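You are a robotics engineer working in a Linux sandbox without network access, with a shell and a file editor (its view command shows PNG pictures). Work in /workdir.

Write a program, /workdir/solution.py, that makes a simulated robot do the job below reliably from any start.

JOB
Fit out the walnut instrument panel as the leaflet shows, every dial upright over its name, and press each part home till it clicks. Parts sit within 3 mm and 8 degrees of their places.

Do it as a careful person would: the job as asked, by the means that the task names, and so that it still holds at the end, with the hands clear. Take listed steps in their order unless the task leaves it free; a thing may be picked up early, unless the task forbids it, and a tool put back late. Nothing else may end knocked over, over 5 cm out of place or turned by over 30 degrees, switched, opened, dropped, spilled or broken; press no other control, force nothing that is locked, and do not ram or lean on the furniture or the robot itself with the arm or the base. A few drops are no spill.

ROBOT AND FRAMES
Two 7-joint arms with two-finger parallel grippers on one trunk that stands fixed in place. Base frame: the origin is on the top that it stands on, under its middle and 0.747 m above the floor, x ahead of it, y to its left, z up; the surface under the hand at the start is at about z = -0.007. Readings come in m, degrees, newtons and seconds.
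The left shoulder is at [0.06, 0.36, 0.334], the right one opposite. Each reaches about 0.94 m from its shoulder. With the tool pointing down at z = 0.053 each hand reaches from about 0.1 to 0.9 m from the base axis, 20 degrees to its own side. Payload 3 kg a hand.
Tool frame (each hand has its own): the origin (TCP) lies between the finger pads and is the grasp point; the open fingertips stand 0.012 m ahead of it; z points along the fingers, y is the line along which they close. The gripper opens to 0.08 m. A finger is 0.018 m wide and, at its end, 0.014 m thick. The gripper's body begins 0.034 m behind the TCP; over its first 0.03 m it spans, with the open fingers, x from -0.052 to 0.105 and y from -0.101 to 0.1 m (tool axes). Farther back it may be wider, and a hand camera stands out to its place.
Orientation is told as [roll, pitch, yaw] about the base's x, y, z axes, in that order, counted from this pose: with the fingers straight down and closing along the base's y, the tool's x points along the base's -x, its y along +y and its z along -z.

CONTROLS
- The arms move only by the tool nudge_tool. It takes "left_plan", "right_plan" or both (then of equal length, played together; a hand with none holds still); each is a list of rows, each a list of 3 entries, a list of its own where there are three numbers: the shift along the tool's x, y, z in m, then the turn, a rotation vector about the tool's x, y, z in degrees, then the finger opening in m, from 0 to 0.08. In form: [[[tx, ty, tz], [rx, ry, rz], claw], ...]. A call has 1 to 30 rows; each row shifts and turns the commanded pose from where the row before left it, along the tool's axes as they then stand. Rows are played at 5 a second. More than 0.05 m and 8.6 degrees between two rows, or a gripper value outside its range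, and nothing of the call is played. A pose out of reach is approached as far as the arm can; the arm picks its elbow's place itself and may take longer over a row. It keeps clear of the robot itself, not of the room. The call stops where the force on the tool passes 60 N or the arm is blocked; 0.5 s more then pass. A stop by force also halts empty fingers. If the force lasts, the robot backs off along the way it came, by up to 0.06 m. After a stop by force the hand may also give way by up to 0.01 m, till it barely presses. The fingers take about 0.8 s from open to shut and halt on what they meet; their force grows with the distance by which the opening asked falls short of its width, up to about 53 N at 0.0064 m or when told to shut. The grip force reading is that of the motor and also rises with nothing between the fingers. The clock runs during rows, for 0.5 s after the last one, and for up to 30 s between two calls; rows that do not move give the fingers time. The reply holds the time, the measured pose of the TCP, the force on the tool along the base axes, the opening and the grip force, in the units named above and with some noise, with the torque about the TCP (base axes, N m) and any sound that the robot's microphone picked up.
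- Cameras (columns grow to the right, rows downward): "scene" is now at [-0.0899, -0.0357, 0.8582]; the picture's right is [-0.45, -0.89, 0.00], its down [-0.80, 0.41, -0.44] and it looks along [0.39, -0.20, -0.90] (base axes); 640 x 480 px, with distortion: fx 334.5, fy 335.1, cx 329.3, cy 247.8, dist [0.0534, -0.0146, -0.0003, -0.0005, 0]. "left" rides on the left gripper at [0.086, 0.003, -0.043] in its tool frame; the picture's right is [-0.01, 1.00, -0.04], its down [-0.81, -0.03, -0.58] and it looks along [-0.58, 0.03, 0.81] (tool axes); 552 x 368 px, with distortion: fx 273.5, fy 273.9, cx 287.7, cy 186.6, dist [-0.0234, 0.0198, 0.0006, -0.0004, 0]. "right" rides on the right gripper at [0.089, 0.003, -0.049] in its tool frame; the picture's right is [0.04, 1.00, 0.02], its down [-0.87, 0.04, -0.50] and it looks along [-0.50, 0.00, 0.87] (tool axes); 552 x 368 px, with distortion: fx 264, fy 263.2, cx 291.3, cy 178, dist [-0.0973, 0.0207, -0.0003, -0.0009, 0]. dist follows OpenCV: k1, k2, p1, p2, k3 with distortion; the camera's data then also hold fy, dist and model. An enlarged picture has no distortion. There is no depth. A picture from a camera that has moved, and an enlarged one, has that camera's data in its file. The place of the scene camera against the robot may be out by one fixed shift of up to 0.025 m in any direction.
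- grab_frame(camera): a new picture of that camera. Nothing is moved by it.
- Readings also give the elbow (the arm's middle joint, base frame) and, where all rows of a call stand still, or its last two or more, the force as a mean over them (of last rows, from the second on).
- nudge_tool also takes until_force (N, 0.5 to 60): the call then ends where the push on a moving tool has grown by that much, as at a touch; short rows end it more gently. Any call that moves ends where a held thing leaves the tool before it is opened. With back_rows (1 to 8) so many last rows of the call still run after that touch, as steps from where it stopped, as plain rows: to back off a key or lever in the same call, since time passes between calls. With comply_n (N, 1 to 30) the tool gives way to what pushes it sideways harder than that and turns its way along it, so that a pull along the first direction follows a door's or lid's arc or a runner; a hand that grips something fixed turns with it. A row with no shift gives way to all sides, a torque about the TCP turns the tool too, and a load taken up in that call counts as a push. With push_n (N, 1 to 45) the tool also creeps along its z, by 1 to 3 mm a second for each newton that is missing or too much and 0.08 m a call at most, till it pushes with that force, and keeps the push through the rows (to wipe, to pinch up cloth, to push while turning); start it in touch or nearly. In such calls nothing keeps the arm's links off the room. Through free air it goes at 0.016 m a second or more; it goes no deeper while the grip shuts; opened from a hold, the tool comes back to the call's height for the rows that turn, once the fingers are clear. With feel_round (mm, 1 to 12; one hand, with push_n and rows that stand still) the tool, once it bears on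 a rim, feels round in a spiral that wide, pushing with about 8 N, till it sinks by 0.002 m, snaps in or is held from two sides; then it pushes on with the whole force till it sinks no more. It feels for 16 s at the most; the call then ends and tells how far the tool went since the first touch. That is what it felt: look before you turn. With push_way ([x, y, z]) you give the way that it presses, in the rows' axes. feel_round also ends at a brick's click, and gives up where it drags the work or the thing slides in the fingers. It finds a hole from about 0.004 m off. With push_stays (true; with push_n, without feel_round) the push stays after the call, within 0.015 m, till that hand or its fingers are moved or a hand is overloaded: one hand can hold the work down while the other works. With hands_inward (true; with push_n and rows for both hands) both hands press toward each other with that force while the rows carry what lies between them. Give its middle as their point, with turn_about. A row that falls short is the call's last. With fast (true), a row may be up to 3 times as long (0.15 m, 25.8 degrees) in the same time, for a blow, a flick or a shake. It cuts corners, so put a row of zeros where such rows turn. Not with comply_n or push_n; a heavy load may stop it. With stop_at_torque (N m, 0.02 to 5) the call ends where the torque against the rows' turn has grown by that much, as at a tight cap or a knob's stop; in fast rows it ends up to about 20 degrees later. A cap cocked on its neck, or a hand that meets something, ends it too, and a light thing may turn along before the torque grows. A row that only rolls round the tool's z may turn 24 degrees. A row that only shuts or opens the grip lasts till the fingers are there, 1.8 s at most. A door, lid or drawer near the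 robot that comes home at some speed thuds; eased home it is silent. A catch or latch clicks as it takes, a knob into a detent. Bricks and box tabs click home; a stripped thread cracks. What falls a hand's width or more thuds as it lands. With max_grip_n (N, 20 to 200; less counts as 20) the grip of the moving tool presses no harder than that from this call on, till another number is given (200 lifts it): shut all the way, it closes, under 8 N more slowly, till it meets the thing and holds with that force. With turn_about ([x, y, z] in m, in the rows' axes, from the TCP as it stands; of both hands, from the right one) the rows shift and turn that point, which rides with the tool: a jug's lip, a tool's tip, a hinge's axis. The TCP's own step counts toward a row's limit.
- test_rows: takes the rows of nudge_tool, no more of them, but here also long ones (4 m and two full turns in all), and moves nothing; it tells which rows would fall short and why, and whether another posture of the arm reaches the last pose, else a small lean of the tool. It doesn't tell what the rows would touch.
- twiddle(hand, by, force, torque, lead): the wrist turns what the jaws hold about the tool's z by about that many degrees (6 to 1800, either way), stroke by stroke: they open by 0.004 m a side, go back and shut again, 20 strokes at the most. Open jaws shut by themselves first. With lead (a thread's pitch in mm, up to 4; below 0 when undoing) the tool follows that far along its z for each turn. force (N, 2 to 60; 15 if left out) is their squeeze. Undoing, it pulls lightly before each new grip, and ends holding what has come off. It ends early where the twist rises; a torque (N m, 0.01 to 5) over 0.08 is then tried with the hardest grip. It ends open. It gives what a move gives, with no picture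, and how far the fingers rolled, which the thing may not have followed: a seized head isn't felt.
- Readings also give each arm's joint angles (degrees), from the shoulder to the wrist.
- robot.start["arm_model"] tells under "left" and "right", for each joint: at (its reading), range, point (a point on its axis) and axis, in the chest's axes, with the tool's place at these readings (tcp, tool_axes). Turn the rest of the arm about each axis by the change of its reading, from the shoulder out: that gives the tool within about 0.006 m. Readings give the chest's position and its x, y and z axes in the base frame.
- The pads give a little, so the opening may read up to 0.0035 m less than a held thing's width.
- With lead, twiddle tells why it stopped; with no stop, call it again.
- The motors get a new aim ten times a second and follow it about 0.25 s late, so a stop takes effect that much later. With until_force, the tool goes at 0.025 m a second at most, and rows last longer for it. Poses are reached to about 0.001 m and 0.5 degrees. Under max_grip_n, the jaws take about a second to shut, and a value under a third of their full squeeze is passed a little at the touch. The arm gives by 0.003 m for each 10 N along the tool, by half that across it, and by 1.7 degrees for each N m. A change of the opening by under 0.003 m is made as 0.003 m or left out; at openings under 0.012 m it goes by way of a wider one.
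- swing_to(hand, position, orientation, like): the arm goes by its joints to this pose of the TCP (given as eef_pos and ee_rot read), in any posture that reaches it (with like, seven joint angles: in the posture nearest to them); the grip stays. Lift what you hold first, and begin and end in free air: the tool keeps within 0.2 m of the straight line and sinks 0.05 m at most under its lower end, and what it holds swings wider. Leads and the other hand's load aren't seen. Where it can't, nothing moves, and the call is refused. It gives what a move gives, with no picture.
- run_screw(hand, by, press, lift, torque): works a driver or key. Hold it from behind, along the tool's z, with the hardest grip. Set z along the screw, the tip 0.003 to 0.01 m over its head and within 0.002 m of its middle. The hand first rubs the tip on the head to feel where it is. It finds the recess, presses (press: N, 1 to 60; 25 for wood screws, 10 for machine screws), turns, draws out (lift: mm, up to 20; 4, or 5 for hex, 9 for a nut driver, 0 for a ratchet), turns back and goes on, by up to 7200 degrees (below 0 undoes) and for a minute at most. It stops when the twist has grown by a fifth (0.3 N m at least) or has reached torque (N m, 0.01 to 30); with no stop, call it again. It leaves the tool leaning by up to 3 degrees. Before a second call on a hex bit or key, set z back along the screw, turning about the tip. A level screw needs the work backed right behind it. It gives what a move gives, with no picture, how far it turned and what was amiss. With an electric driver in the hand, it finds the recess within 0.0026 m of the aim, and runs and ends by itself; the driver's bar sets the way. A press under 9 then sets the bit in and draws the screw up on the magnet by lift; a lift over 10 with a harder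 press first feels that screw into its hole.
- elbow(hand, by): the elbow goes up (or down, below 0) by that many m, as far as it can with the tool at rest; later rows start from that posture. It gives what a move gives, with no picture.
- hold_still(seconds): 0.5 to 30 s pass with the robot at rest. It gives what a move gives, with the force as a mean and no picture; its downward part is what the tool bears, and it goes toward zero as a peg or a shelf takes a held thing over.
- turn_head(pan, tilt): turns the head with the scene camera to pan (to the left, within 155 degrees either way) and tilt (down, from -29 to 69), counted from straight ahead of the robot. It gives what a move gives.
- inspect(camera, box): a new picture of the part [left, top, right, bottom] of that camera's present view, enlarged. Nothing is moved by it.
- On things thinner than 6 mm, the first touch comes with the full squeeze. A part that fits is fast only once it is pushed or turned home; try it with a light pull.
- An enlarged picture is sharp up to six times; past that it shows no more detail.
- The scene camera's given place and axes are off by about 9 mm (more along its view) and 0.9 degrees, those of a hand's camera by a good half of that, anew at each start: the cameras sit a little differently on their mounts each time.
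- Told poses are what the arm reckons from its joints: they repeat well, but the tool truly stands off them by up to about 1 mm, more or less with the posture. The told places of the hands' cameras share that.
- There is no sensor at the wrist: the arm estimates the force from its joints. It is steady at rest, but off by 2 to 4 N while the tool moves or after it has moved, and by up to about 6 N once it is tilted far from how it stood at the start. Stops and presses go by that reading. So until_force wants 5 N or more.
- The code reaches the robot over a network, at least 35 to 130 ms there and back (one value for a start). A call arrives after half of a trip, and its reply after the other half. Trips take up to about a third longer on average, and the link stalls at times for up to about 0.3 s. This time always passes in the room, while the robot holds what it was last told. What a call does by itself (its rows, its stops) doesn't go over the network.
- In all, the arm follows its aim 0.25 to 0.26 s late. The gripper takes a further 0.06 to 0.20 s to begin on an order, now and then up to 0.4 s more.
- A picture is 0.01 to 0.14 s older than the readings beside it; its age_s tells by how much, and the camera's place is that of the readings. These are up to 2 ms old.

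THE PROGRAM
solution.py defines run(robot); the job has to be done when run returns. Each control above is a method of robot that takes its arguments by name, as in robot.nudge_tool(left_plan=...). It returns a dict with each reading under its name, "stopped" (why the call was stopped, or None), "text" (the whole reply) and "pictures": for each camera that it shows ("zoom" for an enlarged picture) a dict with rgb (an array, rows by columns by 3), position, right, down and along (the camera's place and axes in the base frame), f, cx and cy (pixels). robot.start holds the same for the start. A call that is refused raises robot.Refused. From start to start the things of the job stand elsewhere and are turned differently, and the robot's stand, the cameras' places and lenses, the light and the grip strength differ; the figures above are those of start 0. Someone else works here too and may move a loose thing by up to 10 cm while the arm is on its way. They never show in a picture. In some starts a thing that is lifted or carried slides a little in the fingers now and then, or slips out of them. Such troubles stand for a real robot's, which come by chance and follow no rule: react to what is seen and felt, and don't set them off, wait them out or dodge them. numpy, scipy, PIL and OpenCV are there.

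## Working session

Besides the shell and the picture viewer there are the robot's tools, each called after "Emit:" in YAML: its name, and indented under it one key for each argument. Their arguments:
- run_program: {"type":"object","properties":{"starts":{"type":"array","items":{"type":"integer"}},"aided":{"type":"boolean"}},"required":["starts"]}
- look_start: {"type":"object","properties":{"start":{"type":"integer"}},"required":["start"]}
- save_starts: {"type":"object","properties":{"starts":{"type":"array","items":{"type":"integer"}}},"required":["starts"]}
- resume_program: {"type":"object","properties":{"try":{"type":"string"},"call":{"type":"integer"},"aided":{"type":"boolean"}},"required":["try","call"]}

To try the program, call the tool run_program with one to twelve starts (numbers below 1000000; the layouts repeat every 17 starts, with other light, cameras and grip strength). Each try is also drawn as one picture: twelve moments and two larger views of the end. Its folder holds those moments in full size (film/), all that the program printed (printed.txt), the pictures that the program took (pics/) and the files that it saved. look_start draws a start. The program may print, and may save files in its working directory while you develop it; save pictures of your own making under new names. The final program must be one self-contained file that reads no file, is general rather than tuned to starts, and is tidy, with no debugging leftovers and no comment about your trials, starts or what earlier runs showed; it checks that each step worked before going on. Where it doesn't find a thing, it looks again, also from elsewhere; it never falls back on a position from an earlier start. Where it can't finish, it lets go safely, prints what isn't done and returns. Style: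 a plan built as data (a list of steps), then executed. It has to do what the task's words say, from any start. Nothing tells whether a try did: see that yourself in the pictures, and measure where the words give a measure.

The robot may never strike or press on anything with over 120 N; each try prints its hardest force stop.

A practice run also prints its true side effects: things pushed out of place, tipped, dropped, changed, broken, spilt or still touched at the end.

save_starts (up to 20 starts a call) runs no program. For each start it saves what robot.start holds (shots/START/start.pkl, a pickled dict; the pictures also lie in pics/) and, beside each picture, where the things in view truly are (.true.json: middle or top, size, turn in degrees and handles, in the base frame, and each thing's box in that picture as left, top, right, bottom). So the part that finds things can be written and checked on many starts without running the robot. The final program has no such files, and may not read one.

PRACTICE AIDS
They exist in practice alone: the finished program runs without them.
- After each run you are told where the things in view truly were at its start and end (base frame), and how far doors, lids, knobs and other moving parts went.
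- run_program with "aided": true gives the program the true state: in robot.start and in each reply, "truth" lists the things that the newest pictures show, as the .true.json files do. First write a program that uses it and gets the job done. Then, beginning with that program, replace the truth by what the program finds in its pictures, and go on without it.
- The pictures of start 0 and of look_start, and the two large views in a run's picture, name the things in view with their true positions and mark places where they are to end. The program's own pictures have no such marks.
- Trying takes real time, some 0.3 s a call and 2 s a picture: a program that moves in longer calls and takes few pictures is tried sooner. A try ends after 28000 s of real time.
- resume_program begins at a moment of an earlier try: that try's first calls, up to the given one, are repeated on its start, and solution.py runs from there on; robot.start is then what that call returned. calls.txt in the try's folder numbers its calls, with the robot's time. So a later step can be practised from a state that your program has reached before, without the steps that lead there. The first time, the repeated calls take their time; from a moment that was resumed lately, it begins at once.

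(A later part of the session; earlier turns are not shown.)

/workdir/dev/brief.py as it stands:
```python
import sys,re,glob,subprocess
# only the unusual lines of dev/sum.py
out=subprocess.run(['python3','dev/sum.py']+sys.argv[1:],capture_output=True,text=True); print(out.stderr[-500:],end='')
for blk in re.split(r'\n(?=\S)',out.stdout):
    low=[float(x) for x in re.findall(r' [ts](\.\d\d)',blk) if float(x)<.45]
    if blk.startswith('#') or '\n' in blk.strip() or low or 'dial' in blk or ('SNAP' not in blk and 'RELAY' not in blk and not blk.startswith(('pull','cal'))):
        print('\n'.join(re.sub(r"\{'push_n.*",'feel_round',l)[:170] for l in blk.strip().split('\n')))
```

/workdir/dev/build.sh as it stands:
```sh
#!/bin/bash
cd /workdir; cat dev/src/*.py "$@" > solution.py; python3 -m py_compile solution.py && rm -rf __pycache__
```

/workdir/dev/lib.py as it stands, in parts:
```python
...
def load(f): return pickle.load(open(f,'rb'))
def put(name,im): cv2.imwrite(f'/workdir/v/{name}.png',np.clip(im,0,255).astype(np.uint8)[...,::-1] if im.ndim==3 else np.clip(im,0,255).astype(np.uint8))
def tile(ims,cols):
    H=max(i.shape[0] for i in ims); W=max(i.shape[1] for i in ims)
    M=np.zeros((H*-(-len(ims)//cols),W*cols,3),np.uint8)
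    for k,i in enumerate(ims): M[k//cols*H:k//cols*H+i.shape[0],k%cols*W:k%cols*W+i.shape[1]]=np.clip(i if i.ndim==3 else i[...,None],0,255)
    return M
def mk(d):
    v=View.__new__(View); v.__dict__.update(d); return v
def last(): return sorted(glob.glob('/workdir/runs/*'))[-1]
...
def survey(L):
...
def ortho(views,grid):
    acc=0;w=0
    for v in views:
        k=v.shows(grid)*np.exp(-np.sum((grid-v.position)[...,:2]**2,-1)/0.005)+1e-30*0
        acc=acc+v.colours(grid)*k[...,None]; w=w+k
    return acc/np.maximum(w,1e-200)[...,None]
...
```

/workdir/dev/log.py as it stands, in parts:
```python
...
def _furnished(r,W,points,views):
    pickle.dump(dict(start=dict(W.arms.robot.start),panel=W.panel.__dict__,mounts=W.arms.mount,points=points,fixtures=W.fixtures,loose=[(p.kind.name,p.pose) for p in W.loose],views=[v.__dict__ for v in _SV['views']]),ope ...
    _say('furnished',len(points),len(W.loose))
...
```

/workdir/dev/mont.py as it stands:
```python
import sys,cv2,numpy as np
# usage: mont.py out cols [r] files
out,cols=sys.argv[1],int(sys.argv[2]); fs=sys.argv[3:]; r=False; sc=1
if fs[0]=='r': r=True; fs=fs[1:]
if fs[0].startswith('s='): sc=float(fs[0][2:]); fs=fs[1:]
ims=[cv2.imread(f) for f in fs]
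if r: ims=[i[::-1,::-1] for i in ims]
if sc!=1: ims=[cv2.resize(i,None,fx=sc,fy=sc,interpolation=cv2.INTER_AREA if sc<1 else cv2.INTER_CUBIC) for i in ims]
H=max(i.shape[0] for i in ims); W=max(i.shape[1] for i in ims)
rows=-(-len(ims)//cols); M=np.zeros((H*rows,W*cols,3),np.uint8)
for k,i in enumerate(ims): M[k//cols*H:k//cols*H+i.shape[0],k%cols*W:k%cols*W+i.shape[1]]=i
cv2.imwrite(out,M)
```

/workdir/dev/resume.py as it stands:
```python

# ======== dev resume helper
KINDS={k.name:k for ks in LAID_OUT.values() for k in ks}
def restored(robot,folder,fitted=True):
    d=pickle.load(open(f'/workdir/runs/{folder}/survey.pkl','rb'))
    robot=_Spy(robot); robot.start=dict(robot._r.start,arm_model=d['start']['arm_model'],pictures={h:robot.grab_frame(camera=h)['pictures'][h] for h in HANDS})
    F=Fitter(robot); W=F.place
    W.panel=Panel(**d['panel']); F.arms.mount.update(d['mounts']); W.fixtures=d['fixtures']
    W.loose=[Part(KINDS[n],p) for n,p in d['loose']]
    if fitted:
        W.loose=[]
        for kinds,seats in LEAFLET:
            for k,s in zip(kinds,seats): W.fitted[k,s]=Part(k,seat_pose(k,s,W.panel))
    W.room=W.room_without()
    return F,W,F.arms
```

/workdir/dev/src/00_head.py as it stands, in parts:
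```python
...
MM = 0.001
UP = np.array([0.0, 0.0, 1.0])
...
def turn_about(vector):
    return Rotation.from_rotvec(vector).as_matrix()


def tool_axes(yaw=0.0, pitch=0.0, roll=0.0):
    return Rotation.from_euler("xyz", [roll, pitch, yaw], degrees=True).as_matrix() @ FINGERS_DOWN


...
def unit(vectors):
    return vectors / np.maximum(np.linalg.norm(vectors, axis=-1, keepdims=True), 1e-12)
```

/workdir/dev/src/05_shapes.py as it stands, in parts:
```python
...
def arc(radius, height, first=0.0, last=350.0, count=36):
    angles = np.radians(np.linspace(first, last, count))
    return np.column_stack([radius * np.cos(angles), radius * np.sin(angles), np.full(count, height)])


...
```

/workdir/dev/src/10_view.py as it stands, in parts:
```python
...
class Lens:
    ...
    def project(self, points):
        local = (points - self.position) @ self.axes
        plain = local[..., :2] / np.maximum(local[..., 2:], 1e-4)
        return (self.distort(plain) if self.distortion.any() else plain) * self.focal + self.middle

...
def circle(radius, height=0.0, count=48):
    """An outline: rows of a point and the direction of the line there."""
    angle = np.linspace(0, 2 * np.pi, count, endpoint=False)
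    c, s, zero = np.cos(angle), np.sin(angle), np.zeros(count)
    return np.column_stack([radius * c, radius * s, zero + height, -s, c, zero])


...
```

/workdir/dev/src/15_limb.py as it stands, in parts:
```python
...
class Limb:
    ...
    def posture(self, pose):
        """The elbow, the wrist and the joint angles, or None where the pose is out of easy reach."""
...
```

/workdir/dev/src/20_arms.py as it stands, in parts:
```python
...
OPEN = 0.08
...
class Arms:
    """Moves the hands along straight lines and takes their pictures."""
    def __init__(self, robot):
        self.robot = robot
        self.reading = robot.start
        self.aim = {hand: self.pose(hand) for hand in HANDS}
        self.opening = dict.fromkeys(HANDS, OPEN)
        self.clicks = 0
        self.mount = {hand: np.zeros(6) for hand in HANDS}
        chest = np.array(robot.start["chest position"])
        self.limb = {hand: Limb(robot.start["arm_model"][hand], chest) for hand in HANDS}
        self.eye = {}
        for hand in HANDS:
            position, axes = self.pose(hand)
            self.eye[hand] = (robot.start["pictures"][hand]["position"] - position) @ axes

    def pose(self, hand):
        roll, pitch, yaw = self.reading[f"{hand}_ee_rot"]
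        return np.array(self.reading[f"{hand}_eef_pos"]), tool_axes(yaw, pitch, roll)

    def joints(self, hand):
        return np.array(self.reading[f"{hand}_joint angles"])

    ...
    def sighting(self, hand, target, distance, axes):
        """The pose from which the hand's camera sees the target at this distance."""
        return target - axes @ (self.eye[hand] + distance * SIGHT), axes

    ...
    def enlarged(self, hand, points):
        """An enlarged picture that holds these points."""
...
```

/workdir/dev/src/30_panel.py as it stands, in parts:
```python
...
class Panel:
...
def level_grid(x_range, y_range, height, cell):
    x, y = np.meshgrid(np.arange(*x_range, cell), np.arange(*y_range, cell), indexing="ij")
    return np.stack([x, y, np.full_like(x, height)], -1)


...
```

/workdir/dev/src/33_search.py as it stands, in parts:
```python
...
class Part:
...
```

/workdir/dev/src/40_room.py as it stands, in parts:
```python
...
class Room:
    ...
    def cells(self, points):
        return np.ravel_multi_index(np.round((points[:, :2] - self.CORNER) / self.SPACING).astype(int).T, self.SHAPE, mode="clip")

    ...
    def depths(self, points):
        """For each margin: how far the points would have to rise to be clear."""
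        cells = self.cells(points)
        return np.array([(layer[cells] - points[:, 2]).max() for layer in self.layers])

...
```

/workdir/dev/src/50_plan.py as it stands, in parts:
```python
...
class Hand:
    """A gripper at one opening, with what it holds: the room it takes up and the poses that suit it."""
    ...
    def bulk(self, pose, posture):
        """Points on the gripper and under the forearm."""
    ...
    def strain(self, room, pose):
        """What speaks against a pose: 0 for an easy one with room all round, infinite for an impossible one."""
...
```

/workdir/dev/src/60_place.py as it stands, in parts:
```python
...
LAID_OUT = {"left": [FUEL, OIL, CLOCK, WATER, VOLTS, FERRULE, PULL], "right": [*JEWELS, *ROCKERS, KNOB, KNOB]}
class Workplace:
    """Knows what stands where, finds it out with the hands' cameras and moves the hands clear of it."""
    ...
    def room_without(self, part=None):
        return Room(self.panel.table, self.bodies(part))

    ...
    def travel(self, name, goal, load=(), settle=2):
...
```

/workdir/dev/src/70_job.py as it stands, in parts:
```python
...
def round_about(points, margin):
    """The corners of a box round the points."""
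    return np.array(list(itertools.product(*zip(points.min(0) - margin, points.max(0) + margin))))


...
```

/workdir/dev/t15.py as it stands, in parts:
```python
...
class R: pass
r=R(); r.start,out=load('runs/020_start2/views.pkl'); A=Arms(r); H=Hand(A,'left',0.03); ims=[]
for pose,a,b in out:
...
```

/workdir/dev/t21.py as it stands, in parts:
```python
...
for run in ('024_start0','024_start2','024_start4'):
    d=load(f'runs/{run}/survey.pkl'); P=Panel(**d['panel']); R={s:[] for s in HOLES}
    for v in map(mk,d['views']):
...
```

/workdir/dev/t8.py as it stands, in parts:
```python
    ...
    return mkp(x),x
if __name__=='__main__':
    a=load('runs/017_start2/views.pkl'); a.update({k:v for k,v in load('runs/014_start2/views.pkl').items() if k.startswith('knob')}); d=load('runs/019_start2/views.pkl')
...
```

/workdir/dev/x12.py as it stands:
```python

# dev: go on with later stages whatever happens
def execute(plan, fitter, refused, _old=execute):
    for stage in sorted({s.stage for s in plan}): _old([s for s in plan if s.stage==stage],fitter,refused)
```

```bash
cd /workdir
grep -h "passed its limit" runs/032_*/log.txt | sed "s/'push_way.*\]}//" | cut -c1-220; grep -B9 -A3 "arm was blocked" runs/032_start18/log.txt runs/032_start23/log.txt -h | cut -c1-200; grep -h "l n69" runs/032_start20/log.txt | cut -c1-500; grep -B9 "did not close" runs/032_start25/log.txt | cut -c1-200; cat dev/t13.py
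```

```text
   993.4 r n3 [232.6 -71.0 97.2] [63 1 -0] e[0.9 1.7 3.5] F[0 -0 1] w0.0/0  stopped in row 3 (right hand): the force on the tool passed its limit at 69 N (the readings are from after the {'heard': 'snap'}
   727.7 r n8 [281.1 -51.5 86.3] [4 0 -0] e[-0.1 0.3 9.4] F[1 1 -1] w22.4/38 {'until_force': 8.0} stopped in row 6 (right hand): the force on the tool passed its limit at 60 N (the readings are from after the 
!! TROUBLE no hand can bring the knob to its seat
== knob (174, -53) right RELAY cost 4.9 grip [0 -8 0] spin 180 from [607 -457 10] width 24.5
  take
   868.9 r n21 [606.5 -457.6 148.1] [93 -8 0] e[-0.2 -0.2 -0.8] F[-2 -2 1] w35.0/0   
   elbow off 0.09 [  31.3   24.5  -43.9  122.8   34.8   46.8 -129.5]
   measure take [0.0 -0.3 0.0] [0.0 -0.0 0.0] share 0.52 TRUE volt gauge d[-235 128 60] yaw -86.0/-86 tilt 0
   871.4 r n9 [606.3 -457.4 55.8] [93 -8 0] e[-0.4 0.0 -0.4] F[0 0 0] w35.0/0   
   elbow off 0.11 [  25.2   36.3  -35.7  120.5   46.9   40.3 -138. ]
   measure take [0.0 -0.7 1.6] [0.0 -0.0 0.0] share 0.68 TRUE volt gauge d[-235 128 58] yaw -86.0/-86 tilt 0
   873.8 r n13 [606.5 -458.0 29.5] [94 -8 0] e[-0.2 0.5 19.5] F[0 -1 0] w35.0/0 {'until_force': 8.0} stopped in row 9 (right hand): the arm was blocked; the commanded pose is now the measured one {'th
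!! TROUBLE the fingers met something on their way to the knob
  back_off
   874.6 r n1 [606.6 -458.0 29.7] [94 -8 0] e[0.1 0.0 0.2] F[0 -1 0] w35.0/0   
--
furnished 44569 19
== fuel gauge (-152, 46) left direct cost 3.0 grip [-60 -15 0] spin 0 from [619 468 33] width 56.5
  take
   145.7 l n27 [618.8 467.4 192.8] [-120 -15 0] e[0.1 -0.3 0.2] F[-0 0 -0] w68.0/0   
   measure take [-0.3 -1.3 -0.0] [0.0 0.0 0.0] share 0.76 TRUE fuel gauge d[-0 1 0] yaw -59.0/-60 tilt 0
   dial turn 1.0 agreement 0.63
   148.2 l n9 [618.8 467.5 67.1] [-120 -15 0] e[0.1 -0.2 0.2] F[-1 0 -0] w68.0/0   
   measure take [0.3 0.1 0.6] [0.0 -0.0 0.0] share 0.80 TRUE fuel gauge d[-1 1 -0] yaw -59.0/-59 tilt 0
   dial turn 0.0 agreement 0.62
   150.0 l n12 [619.0 468.5 54.4] [-119 -15 0] e[0.3 2.0 27.4] F[-1 0 1] w68.0/0 {'until_force': 8.0} stopped in row 6 (left hand): the arm was blocked; the commanded pose is now the measured one {'th
!! TROUBLE the fingers met something on their way to the fuel gauge
  back_off
   150.8 l n1 [619.2 468.7 54.9] [-119 -15 0] e[0.2 0.2 0.5] F[-1 1 1] w68.0/0   {'hardest press of base, trunk or arm so far': '32 N'}
   281.4 l n69 [332.5 -298.3 129.9] [78 40 -0] e[-8.7 12.6 10.5] F[1 1 -5] w55.9/59   {'left hand out of reach, approached as far as the arm can': 'row 6 (row 6: joint 5, 6 at its end (1 is at the shoulder); short by 0.014 m and 1.0 degrees)'}
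   elbow off 0.10 [ 43.5 -30.2 -29.2  81.2 -13.6 142.   10.4]
== black rocker (57, -53) left direct cost 0.0 grip [90 0 0] spin 180 from [510 220 25] width 24.8
  take
   636.4 l n19 [510.2 220.2 153.5] [1 0 0] e[0.2 0.2 -0.7] F[-2 0 -1] w35.5/0   
   measure take [1.1 -0.7 -0.0] [-0.0 0.0 -0.3] share 0.83 TRUE black dash rocker d[-1 -0 1] yaw -89.0/91 tilt 0
   638.6 l n8 [509.6 220.0 57.2] [1 0 0] e[-0.4 -0.0 -0.2] F[0 0 1] w35.5/0   
   measure take [0.0 -0.0 -0.0] [-0.0 0.0 0.0] share 0.43 TRUE black dash rocker d[-28 46 1] yaw -90.0/91 tilt 0
   641.7 l n12 [510.7 219.3 15.1] [1 0 0] e[-0.4 0.0 -0.7] F[0 0 -1] w35.5/0 {'until_force': 8.0}  
   642.9 l n1 [510.7 219.3 15.1] [1 0 0] e[-0.2 0.0 -0.4] F[0 0 -1] w0.0/30   
!! TROUBLE the fingers did not close on the black rocker
exec(open('/workdir/dev/lib.py').read())
KN={k.name:k for k in [FUEL,OIL,CLOCK,WATER,VOLTS,FERRULE,PULL,KNOB,JEWEL_BLOCK,CHOKE_BLOCK]+JEWELS+ROCKERS}
ORDER=list(zip([FUEL,OIL,CLOCK,WATER,VOLTS],DIAL_SEATS))+list(zip(JEWELS,JEWEL_SEATS))+list(zip(ROCKERS,ROCKER_SEATS))+[(FERRULE,CHOKE_SEAT),(PULL,CHOKE_SEAT)]+[(KNOB,s) for s in KNOB_SEATS]
class R: pass
def tag(g):
    y,p,r=tool_angles(g.grip[1]); sk=wrap(g.spin,g.part.kind.symmetry or 15)
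    return '%s%d%s%s:%.1f'%(g.hand[0].upper(),round(p),'r%d'%round(r) if abs(r)>1 else '','s%d'%sk if sk else '',g.cost)
for L in map(int,sys.argv[1:]):
    d=survey(L);P=d['panel'];t0=time.time(); r=R(); r.start=d['start']; A=Arms(r)
    parts=[Part(KN[n],p) for n,p in load(f'v/parts{L}.pkl')]; pts=load(f'v/pts{L}.pkl')
    fixed=shoulder_bodies(A.limb.values())+panel_bodies(P)
    fixed+=leaflet_bodies(pts,d['wide']['left']+d['wide']['right'],P)
    fixed+=clutter_bodies(pts,fixed+[p.body(P.scale) for p in parts])
    fitted=[]; out=[]
    for kind,seat in ORDER:
        PL={p:Planner(A,Room(P.table,fixed+[q.body(P.scale) for q in parts+fitted if q is not p]),P,kind) for p in parts if p.kind is kind}
        G=sorted([w for p,pl in PL.items() for w in pl.to_seat(p,seat)],key=lambda g:g.cost); t=tag(G[0]) if G else 'NONE'
        if (not G or G[0].cost>5) and kind.stands==kind.length:
            t1=time.time(); H=sorted([w for p,pl in PL.items() for w in pl.by_way_of_table(p,seat)],key=lambda g:g.cost)
            t='[%s %s | %s %s %.0fs]'%(kind.name.split()[-1],t,tag(H[0]) if H else 'NONE!!!',H[0].goal[0][:2].round(2) if H else '',time.time()-t1); G=sorted(G+H,key=lambda g:g.cost)
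        fitted.append(Part(kind,seat_pose(kind,seat,P))); out.append(t)
        parts.remove(G[0].part if G else list(PL)[0])
    print(L,'%.0fs'%(time.time()-t0),' '.join(out),flush=True)
```

```bash
cd /workdir && grep -h "arm was blocked" runs/032_start18/log.txt runs/032_start23/log.txt | cut -c180-600; cat > dev/t22.py <<'E'
# usage: t22.py run hand x y z yaw pitch ... : orthophoto + height map + hand footprint
exec(open('/workdir/dev/lib.py').read())
KINDS={k.name:k for ks in LAID_OUT.values() for k in ks}
class R: pass
def scene(run):
    d=load(f'runs/{run}/survey.pkl'); r=R(); r.start=d['start']; A=Arms(r); W=Workplace(A)
    W.panel=Panel(**d['panel']); A.mount.update(d['mounts']); W.fixtures=d['fixtures']; W.loose=[Part(KINDS[n],p) for n,p in d['loose']]; W.room=W.room_without()
    return d,A,W
def picture(run,hand,pose,half=0.25):
    d,A,W=scene(run); P=W.panel; c=pose[0]
    g=level_grid((c[0]-half,c[0]+half),(c[1]-half,c[1]+half),P.table,MM)
    im=ortho([mk(v) for v in d['views']],g)*1.3
    h=(W.room.layers[0][W.room.cells(g.reshape(-1,3))].reshape(g.shape[:2])-P.table)
    hm=cv2.applyColorMap(np.clip(h*1200,0,255).astype(np.uint8),cv2.COLORMAP_TURBO)[...,::-1].astype(float)
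    H=Hand(A,hand,0.04); post=H.limb.posture(pose)
    for p in H.bulk(pose,post)[::3]:
        i,j=((p-g[0,0])[:2]/MM).astype(int)
        if 0<=i<len(g) and 0<=j<g.shape[1]: im[i,j]=hm[i,j]=(255,255,255)
    for p in d['points']:
        i,j=((p-g[0,0])[:2]/MM).astype(int)
        if 0<=i<len(g) and 0<=j<g.shape[1]: hm[i,j]=cv2.applyColorMap(np.uint8([[np.clip((p[2]-P.table)*1200,0,255)]]),cv2.COLORMAP_TURBO)[0,0,::-1]*0.7
    return [im[::-1,::-1],hm[::-1,::-1]]
if __name__=='__main__' and len(sys.argv)>3:
    a=sys.argv[1:]; ims=[]
    for k in range(0,len(a),7):
        v=list(map(float,a[k+2:k+7])); ims+=picture(a[k],a[k+1],(np.array(v[:3])*MM,tool_axes(*v[3:])))
    put('a',tile(ims,2))
E
python3 dev/t22.py 032_start23 left 619 468 54 -119 -15 032_start18 right 606 -458 29 94 -8
```

```text
the measured one {'the right forearm leant on something, up to 22 N': ''}
the measured one {'the left forearm leant on something, up to 45 N': '', 'hardest press of base, trunk or arm so far': '32 N'}
```

View /workdir/v/a.png

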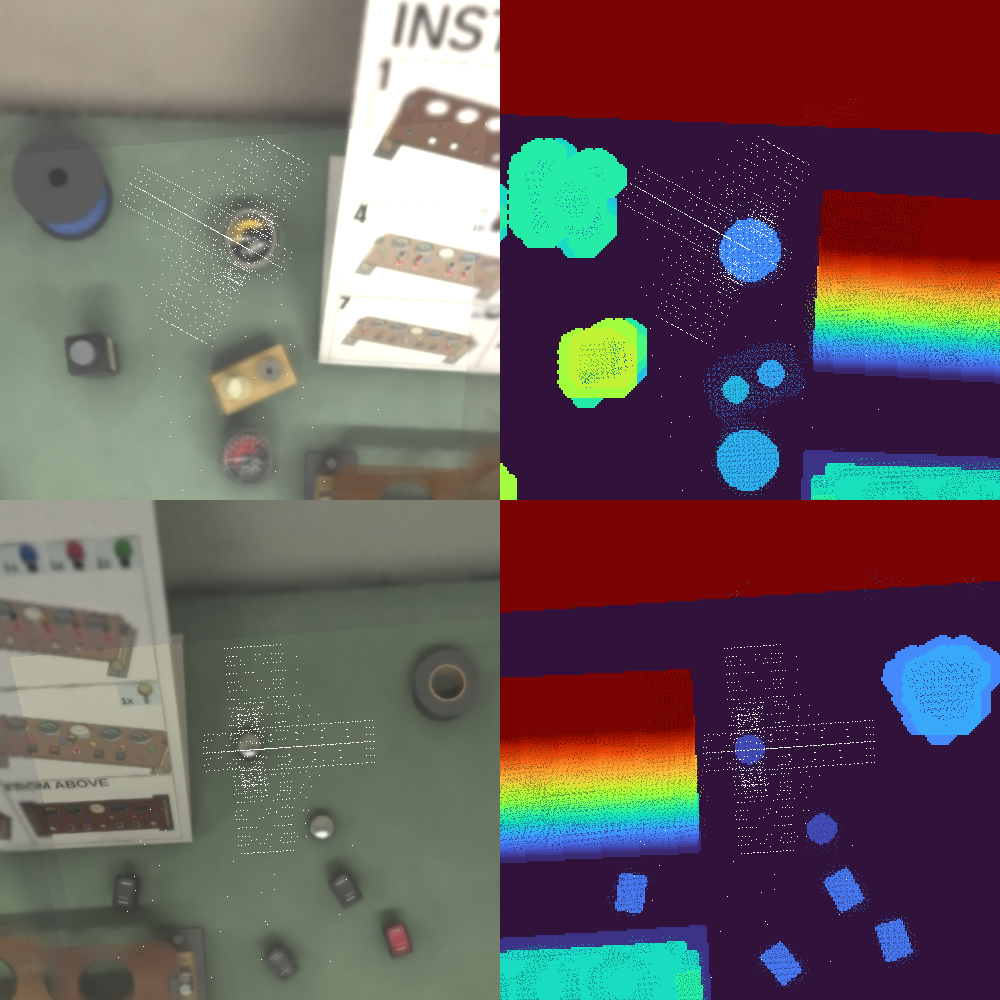

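```bash
cd /workdir && grep " 150.0 s" runs/032_start23/calls.txt; grep " 873.8 s" runs/032_start18/calls.txt
cat > dev/x11.py <<'E'

def run(robot):
    F,W,A=restored(robot,'032_start23',False)
    print(A.joints('left'),A.reading['left_elbow'],A.limb['left'].posture(A.pose('left')))
    V=[]
    robot.turn_head(pan=35,tilt=45); robot.inspect(camera='scene',box=[200,120,460,320])
    t=A.pose('left')[0]+0.13*UP
    for yaw,pitch,dist in ((20,-45,0.42),(60,-40,0.45)):
        for y in (yaw,):
            pose=A.sighting('right',t,dist,tool_axes(y+180,-pitch))
            print(pose[0],Hand(A,'right',OPEN).strain(W.room,pose))
            try:
                W.working='right'; W.travel('right',pose); V.append(A.picture('right').__dict__)
            except Trouble as e: print(e)
    pickle.dump(V,open('views.pkl','wb'))
E
dev/build.sh dev/log.py dev/resume.py dev/x11.py
```

```text
90 150.0 s nudge_tool
498 873.8 s nudge_tool
```

Emit:
resume_program:
  try: "032_start23"
  call: 90
  aided: true

```text
start 23: the program crashed; ended at 150 s after 3 calls; force stops 0; side effects: none; picture: runs/033_start23/film.png
truly, at the start (base frame, m): cream choke pull middle [0.479, 0.482, 0.026], turned 138.0 degrees; fuel gauge middle [0.618, 0.467, 0.014], turned -59.0 degrees; oil gauge middle [0.313, 0.591, 0.018], turned -131.0 degrees; dash clock middle [0.194, 0.488, 0.022], turned -82.0 degrees; water gauge middle [0.215, 0.581, 0.016], turned -109.0 degrees; volt gauge middle [0.408, 0.47, 0.02], turned -57.0 degrees; green warning jewel middle [0.189, -0.101, 0.019], turned -135.0 degrees; red warning jewel middle [0.167, -0.139, 0.019], turned -131.0 degrees; blue warning jewel middle [0.222, -0.12, 0.019], turned -167.0 degrees; yellow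 warning jewel middle [0.179, -0.196, 0.019], turned -109.0 degrees; orange warning jewel middle [0.2, -0.158, 0.019], turned -106.0 degrees; green warning jewel middle [0.145, -0.177, 0.019], turned -120.0 degrees; black dash rocker middle [0.317, -0.134, 0.011], turned -84.0 degrees; red dash rocker middle [0.376, -0.169, 0.011], turned -97.0 degrees; black dash rocker middle [0.402, -0.228, 0.011], turned -77.0 degrees; black dash rocker middle [0.49, -0.141, 0.011], turned -131.0 degrees
truly, at the end (base frame, m): cream choke pull middle [0.479, 0.482, 0.026], turned 138.0 degrees; fuel gauge middle [0.618, 0.467, 0.014], turned -59.0 degrees; water gauge middle [0.215, 0.581, 0.016], turned -109.0 degrees; volt gauge middle [0.408, 0.47, 0.02], turned -57.0 degrees; green warning jewel middle [0.189, -0.101, 0.019], turned -135.0 degrees; red warning jewel middle [0.167, -0.139, 0.019], turned -131.0 degrees; blue warning jewel middle [0.222, -0.12, 0.019], turned -167.0 degrees; yellow warning jewel middle [0.179, -0.196, 0.019], turned -109.0 degrees; orange warning jewel middle [0.2, -0.158, 0.019], turned -106.0 degrees; green warning jewel middle [0.145, -0.177, 0.019], turned -120.0 degrees; black dash rocker middle [0.317, -0.134, 0.011], turned -84.0 degrees; red dash rocker middle [0.376, -0.169, 0.011], turned -97.0 degrees; black dash rocker middle [0.402, -0.228, 0.011], turned -77.0 degrees; black dash rocker middle [0.49, -0.141, 0.011], turned -131.0 degrees; chrome choke ferrule middle [0.494, 0.446, 0.029], turned 76.0 degrees; fluted dash knob middle [0.533, -0.176, 0.003], turned -73.0 degrees
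[   7.4   36.1  -21.3  112.6   32.5   48.3 -155.6] [0.3102, 0.3579, 0.5441] (array([0.2982164 , 0.41094235, 0.55141856]), array([0.56714667, 0.47754082, 0.27310442]), array([ -11.52124677,   33.57250157,   -1.71705571,  113.70212551,
         17.33626124,   44.17277418, -146.00452708]))
Traceback (most recent call last):
  File "solution.py", line 1886, in run
    robot.turn_head(pan=35,tilt=45); robot.inspect(camera='scene',box=[200,120,460,320])
    ~~~~~~~~~~~~~~~^^^^^^^^^^^^^^^^
Refused: no such method
```

```bash
cd /workdir; d=$(ls -d runs/* | tail -1); echo $d; ls $d/pics | grep png; cut -c1-200 $d/log.txt
```

```text
runs/033_start23
108_left.png
109_right.png
```

```bash
cd /workdir && sed -i "s/robot.turn_head(pan=35,tilt=45); robot.inspect(camera='scene',box=\[200,120,460,320\])/robot.grab_frame(camera='scene')/" dev/x11.py && dev/build.sh dev/log.py dev/resume.py dev/x11.py
```

```text
(no output)
```

Emit:
resume_program:
  try: "032_start23"
  call: 90
  aided: true

```text
start 23: the program ran to its end; ended at 157 s after 5 calls; force stops 0; side effects: none; picture: runs/034_start23/film.png
truly, at the start (base frame, m): cream choke pull middle [0.479, 0.482, 0.026], turned 138.0 degrees; fuel gauge middle [0.618, 0.467, 0.014], turned -59.0 degrees; oil gauge middle [0.313, 0.591, 0.018], turned -131.0 degrees; dash clock middle [0.194, 0.488, 0.022], turned -82.0 degrees; water gauge middle [0.215, 0.581, 0.016], turned -109.0 degrees; volt gauge middle [0.408, 0.47, 0.02], turned -57.0 degrees; green warning jewel middle [0.189, -0.101, 0.019], turned -135.0 degrees; red warning jewel middle [0.167, -0.139, 0.019], turned -131.0 degrees; blue warning jewel middle [0.222, -0.12, 0.019], turned -167.0 degrees; yellow warning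 jewel middle [0.179, -0.196, 0.019], turned -109.0 degrees; orange warning jewel middle [0.2, -0.158, 0.019], turned -106.0 degrees; green warning jewel middle [0.145, -0.177, 0.019], turned -120.0 degrees; black dash rocker middle [0.317, -0.134, 0.011], turned -84.0 degrees; red dash rocker middle [0.376, -0.169, 0.011], turned -97.0 degrees; black dash rocker middle [0.402, -0.228, 0.011], turned -77.0 degrees; black dash rocker middle [0.49, -0.141, 0.011], turned -131.0 degrees
truly, at the end (base frame, m): cream choke pull middle [0.479, 0.482, 0.026], turned 138.0 degrees; fuel gauge middle [0.618, 0.467, 0.014], turned -59.0 degrees; oil gauge middle [0.313, 0.591, 0.018], turned -131.0 degrees; dash clock middle [0.194, 0.488, 0.022], turned -82.0 degrees; water gauge middle [0.215, 0.581, 0.016], turned -109.0 degrees; volt gauge middle [0.408, 0.47, 0.02], turned -57.0 degrees; green warning jewel middle [0.189, -0.101, 0.019], turned -135.0 degrees; red warning jewel middle [0.167, -0.139, 0.019], turned -131.0 degrees; blue warning jewel middle [0.222, -0.12, 0.019], turned -167.0 degrees; yellow warning jewel middle [0.179, -0.196, 0.019], turned -109.0 degrees; orange warning jewel middle [0.2, -0.158, 0.019], turned -106.0 degrees; green warning jewel middle [0.145, -0.177, 0.019], turned -120.0 degrees; black dash rocker middle [0.317, -0.134, 0.011], turned -84.0 degrees; black dash rocker middle [0.402, -0.228, 0.011], turned -77.0 degrees; black dash rocker middle [0.49, -0.141, 0.011], turned -131.0 degrees; chrome choke ferrule middle [0.494, 0.446, 0.029], turned 76.0 degrees
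[   7.4   36.1  -21.3  112.6   32.5   48.3 -155.6] [0.3102, 0.3579, 0.5441] (array([0.2982164 , 0.41094235, 0.55141856]), array([0.56714667, 0.47754082, 0.27310442]), array([ -11.52124677,   33.57250157,   -1.71705571,  113.70212551,
         17.33626124,   44.17277418, -146.00452708]))
[0.43756108 0.39923153 0.47974921] inf
the right hand did not get through (out of reach)
[0.53305792 0.31376609 0.5240738 ] 1.8998452441873668
the right hand did not get through (out of reach)
```

```bash
cd /workdir && d=$(ls -d runs/* | tail -1); echo $d; ls $d/pics | grep png; cut -c1-200 $d/log.txt; python3 dev/mont.py v/a.png 2 $(ls $d/pics/*.png | tail -3)
```

```text
runs/034_start23
109_left.png
110_right.png
111_scene.png
   155.8 r n33 [446.0 197.3 518.2] [174 40 0] e[8.4 -201.9 38.5] F[0 -2 1] w80.0/0   {'right hand out of reach, approached as far as the arm can': 'row 25 (row 25: the arm would meet the other arm; sh
!! TROUBLE the right hand did not get through (out of reach)
   157.2 r n14 [474.5 222.7 519.8] [-174 40 -0] e[-58.6 -91.1 -4.3] F[-0 -1 2] w80.0/0   {'right hand out of reach, approached as far as the arm can': 'row 4 (row 4: the arm would meet the other arm; 
!! TROUBLE the right hand did not get through (out of reach)
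```

View /workdir/v/a.png

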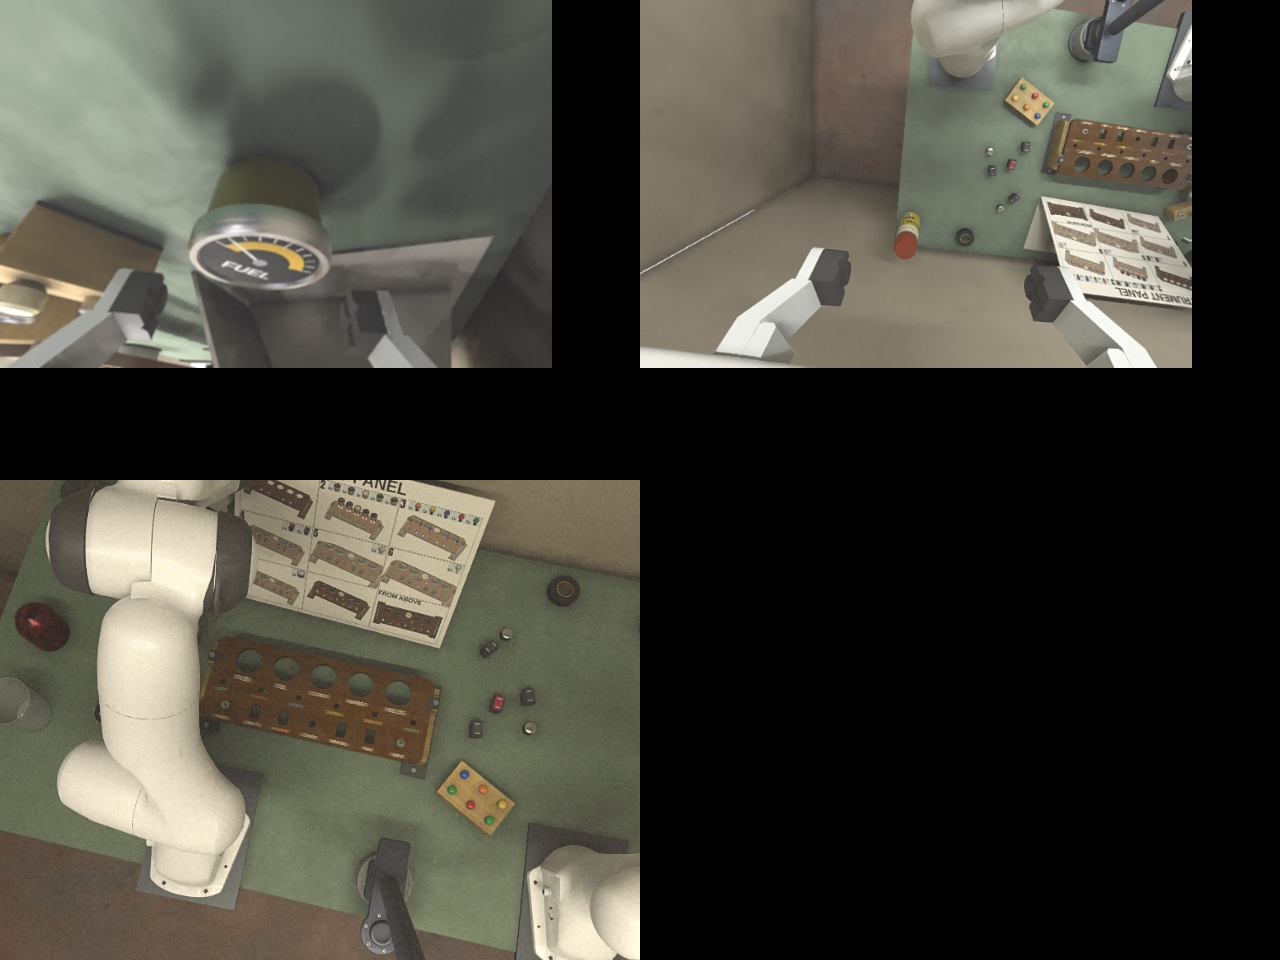

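```bash
cd /workdir && ls runs/033_start23/film; python3 -c "
import cv2;print(cv2.imread('runs/033_start23/film.png').shape)"
```

```text
00_0s.png
01_16s.png
02_23s.png
03_37s.png
04_44s.png
05_57s.png
06_64s.png
07_103s.png
08_110s.png
09_127s.png
10_139s.png
11_150s.png
(1000, 1280, 3)
```

View /workdir/runs/033_start23/film.png

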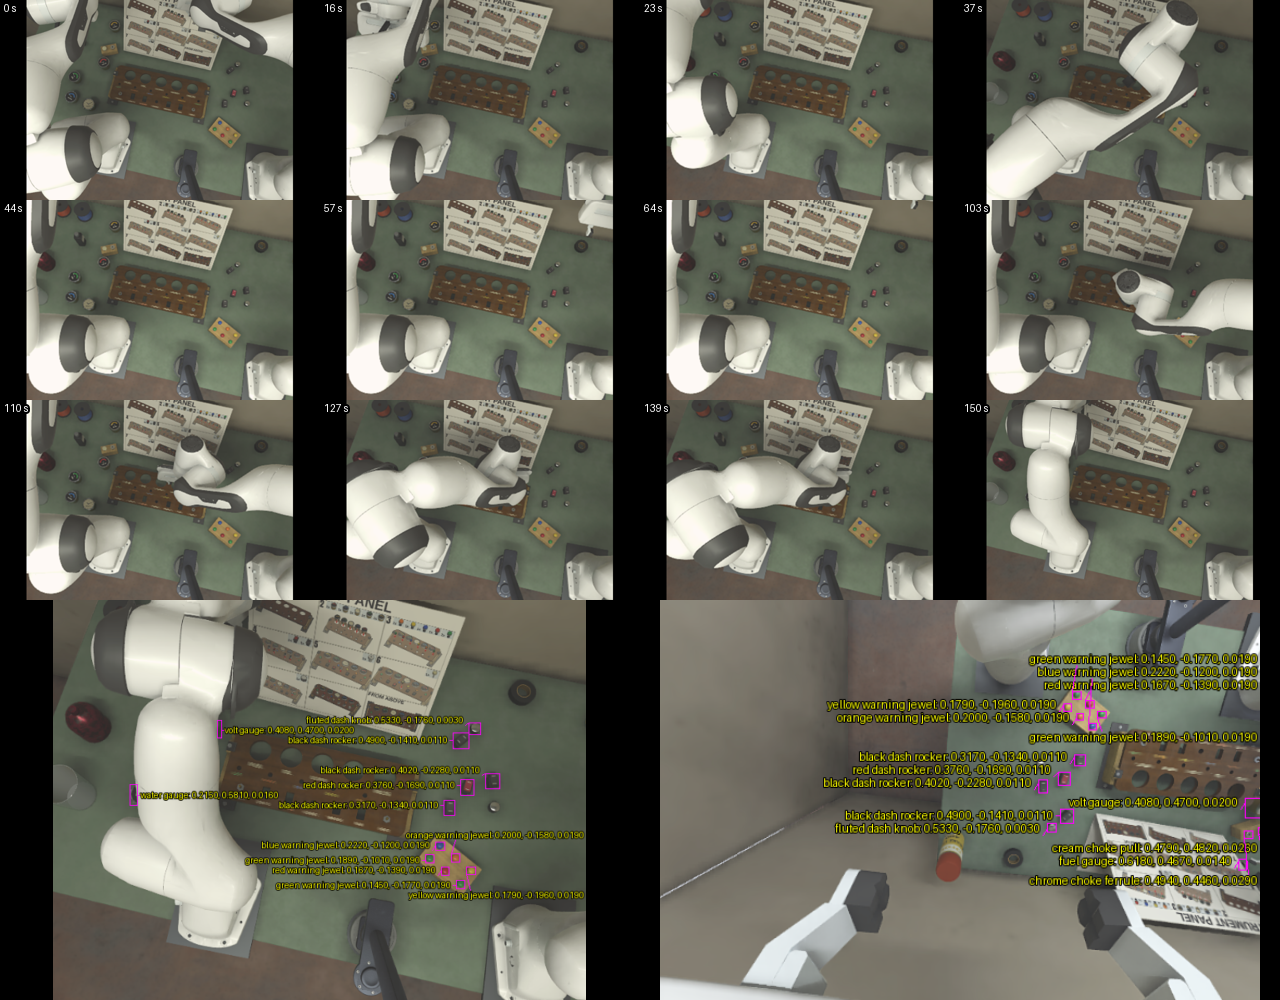

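```bash
cd /workdir && cat > dev/x11.py <<'E'

def run(robot):
    F,W,A=restored(robot,'032_start23',False)
    V=[]
    t=A.pose('left')[0]+0.15*UP
    for yaw,pitch,dist in ((60,-45,0.55),(90,-30,0.5)):
        pose=A.sighting('right',t,dist,tool_axes(yaw,pitch))
        try:
            W.working='right'; W.travel('right',pose)
        except Trouble as e: print(e)
        V.append(A.enlarged('right',round_about(t[None],0.17)).__dict__)
    pickle.dump((V,dict(A.reading)),open('views.pkl','wb'))
E
dev/build.sh dev/log.py dev/resume.py dev/x11.py
```

```text
(no output)
```

Emit:
resume_program:
  try: "032_start23"
  call: 90

```text
start 23: the program ran to its end; ended at 157 s after 6 calls; force stops 0; side effects: none; picture: runs/035_start23/film.png
truly, at the start (base frame, m): cream choke pull middle [0.479, 0.482, 0.026], turned 138.0 degrees; fuel gauge middle [0.618, 0.467, 0.014], turned -59.0 degrees; oil gauge middle [0.313, 0.591, 0.018], turned -131.0 degrees; dash clock middle [0.194, 0.488, 0.022], turned -82.0 degrees; water gauge middle [0.215, 0.581, 0.016], turned -109.0 degrees; volt gauge middle [0.408, 0.47, 0.02], turned -57.0 degrees; green warning jewel middle [0.189, -0.101, 0.019], turned -135.0 degrees; red warning jewel middle [0.167, -0.139, 0.019], turned -131.0 degrees; blue warning jewel middle [0.222, -0.12, 0.019], turned -167.0 degrees; yellow warning jewel middle [0.179, -0.196, 0.019], turned -109.0 degrees; orange warning jewel middle [0.2, -0.158, 0.019], turned -106.0 degrees; green warning jewel middle [0.145, -0.177, 0.019], turned -120.0 degrees; black dash rocker middle [0.317, -0.134, 0.011], turned -84.0 degrees; red dash rocker middle [0.376, -0.169, 0.011], turned -97.0 degrees; black dash rocker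 middle [0.402, -0.228, 0.011], turned -77.0 degrees; black dash rocker middle [0.49, -0.141, 0.011], turned -131.0 degrees
truly, at the end (base frame, m): cream choke pull middle [0.479, 0.482, 0.026], turned 138.0 degrees; fuel gauge middle [0.618, 0.467, 0.014], turned -59.0 degrees; oil gauge middle [0.313, 0.591, 0.018], turned -131.0 degrees; dash clock middle [0.194, 0.488, 0.022], turned -82.0 degrees; water gauge middle [0.215, 0.581, 0.016], turned -109.0 degrees; volt gauge middle [0.408, 0.47, 0.02], turned -57.0 degrees; green warning jewel middle [0.189, -0.101, 0.019], turned -135.0 degrees; red warning jewel middle [0.167, -0.139, 0.019], turned -131.0 degrees; blue warning jewel middle [0.222, -0.12, 0.019], turned -167.0 degrees; yellow warning jewel middle [0.179, -0.196, 0.019], turned -109.0 degrees; orange warning jewel middle [0.2, -0.158, 0.019], turned -106.0 degrees; green warning jewel middle [0.145, -0.177, 0.019], turned -120.0 degrees; black dash rocker middle [0.317, -0.134, 0.011], turned -84.0 degrees; red dash rocker middle [0.376, -0.169, 0.011], turned -97.0 degrees; black dash rocker middle [0.402, -0.228, 0.011], turned -77.0 degrees; black dash rocker middle [0.49, -0.141, 0.011], turned -131.0 degrees
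```

```bash
cd /workdir && cat > dev/t23.py <<'E'
import sys; sys.argv=['']
exec(open('/workdir/dev/t22.py').read())
d,A,W=scene('032_start23'); V,r=load(last()+'/views.pkl'); A.reading=r; pose=A.pose('left'); H=Hand(A,'left',0.068); ims=[]
for v in map(mk,V):
    ims.append(v.rgb); im=v.rgb.copy()
    for p in v.project(H.bulk(pose,H.limb.posture(pose))): cv2.circle(im,tuple(np.round(p).astype(int)),0,(255,0,255),-1)
    for p in v.project(np.vstack([b[:2] for b in W.fixtures if len(b)==4 and b[2,2]==0 and b[3,2]==0])): cv2.circle(im,tuple(np.round(p).astype(int)),0,(0,255,255),-1)
    ims.append(im)
put('a',tile(ims,2))
E
python3 dev/t23.py
```

```text
(no output)
```

View /workdir/v/a.png

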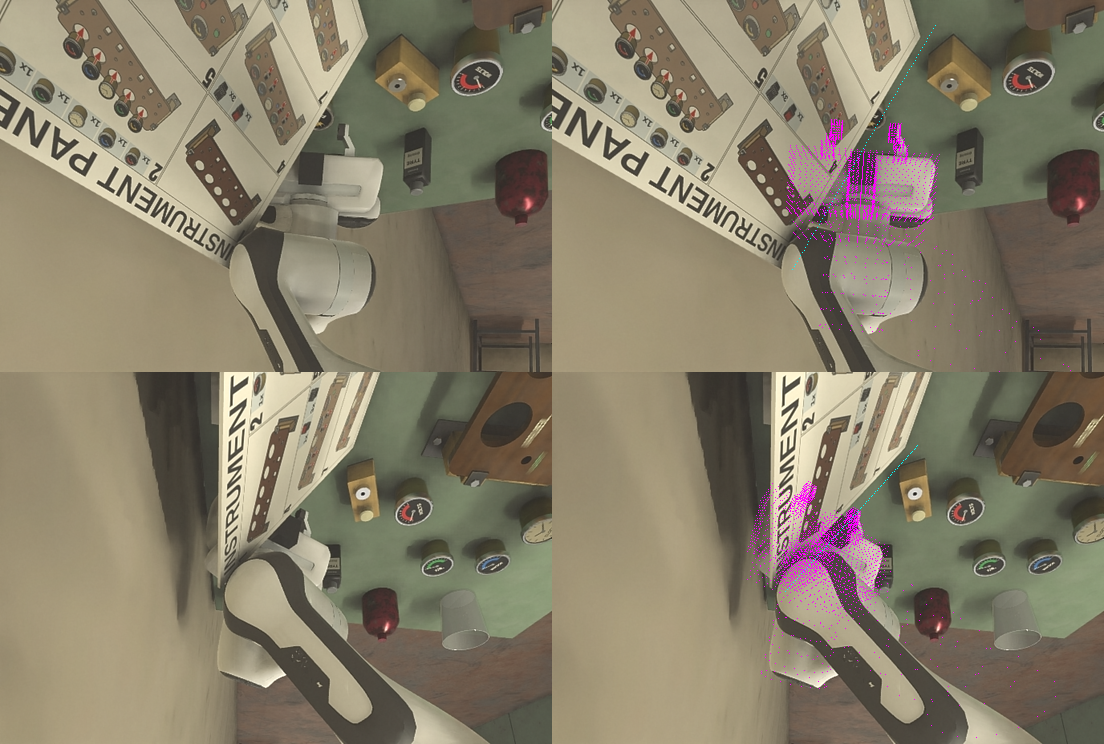

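```bash
cd /workdir
cat > dev/t23.py <<'E'
import sys; sys.argv=['']
exec(open('/workdir/dev/t22.py').read())
d,A,W=scene('032_start23'); V,r=load('runs/035_start23/views.pkl'); A.reading=r; pose=A.pose('left'); ims=[]
def fk(h,q):
    m=d['start']['arm_model'][h]; P=np.array(m['point'])+d['start']['chest position']; X=unit(np.array(m['axis']))
    for i in range(7):
        Rm=turn_about(X[i]*np.radians(q[i]-m['at'][i])); P[i+1:]=P[i]+(P[i+1:]-P[i])@Rm.T; X[i+1:]=X[i+1:]@Rm.T
    return P,X
P,X=fk('left',A.joints('left')); print(P,X)
side=X[5]*-np.sign(X[5][1]); a=X[6]; b=np.cross(side,a)
ring=lambda s,r: P[5]+s*side+arc(r,0,count=60)@np.array([a,b,side])
pts=np.vstack([ring(0.115,0.048),ring(-0.08,0.045)])
print(W.room.depths(ring(0.115,0.048)),W.room.depths(ring(0.13,0.055)))
for v in map(mk,V):
    im=cv2.resize(v.rgb,None,fx=2,fy=2)
    for p in v.project(pts): cv2.circle(im,tuple(np.round(2*p).astype(int)),1,(255,0,255),-1)
    ims.append(im[250:,350:850])
put('a',tile(ims,2))
d,A,W=scene('032_start18'); P,X=fk('right',[25.2,36.3,-35.7,120.5,46.9,40.3,-138.]); P[:,2]-=0.029; side=X[5]*np.sign(X[5][1]); a=X[6]; b=np.cross(side,a)
print(P[5],side,W.room.depths(ring(0.115,0.048)),W.room.depths(ring(0.13,0.055)))
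E
python3 dev/t23.py
```

```text
[[0.0601 0.3599 0.3338]
 [0.0601 0.3599 0.3338]
 [0.2444 0.3363 0.5895]
 [0.3099 0.3581 0.5442]
 [0.5753 0.4655 0.2754]
 [0.5753 0.4655 0.2754]
 [0.632  0.4913 0.1517]] [[ 0.      0.     -1.    ]
 [ 0.1271  0.9919  0.    ]
 [-0.5831  0.0748 -0.809 ]
 [-0.1731  0.9615  0.2136]
 [-0.5103 -0.273   0.8155]
 [-0.5985  0.7937 -0.1088]
 [ 0.1216  0.2243  0.9669]]
[0.0334 0.0353 0.0368 0.0377 0.0382] [0.043  0.0435 0.0435 0.0435 0.0435]
[ 0.5457 -0.4249  0.2412] [0.703  0.7051 0.0928] [0.0343 0.0377 0.0446 0.0515 0.0618] [0.0619 0.0653 0.0692 0.0725 0.0796]
```

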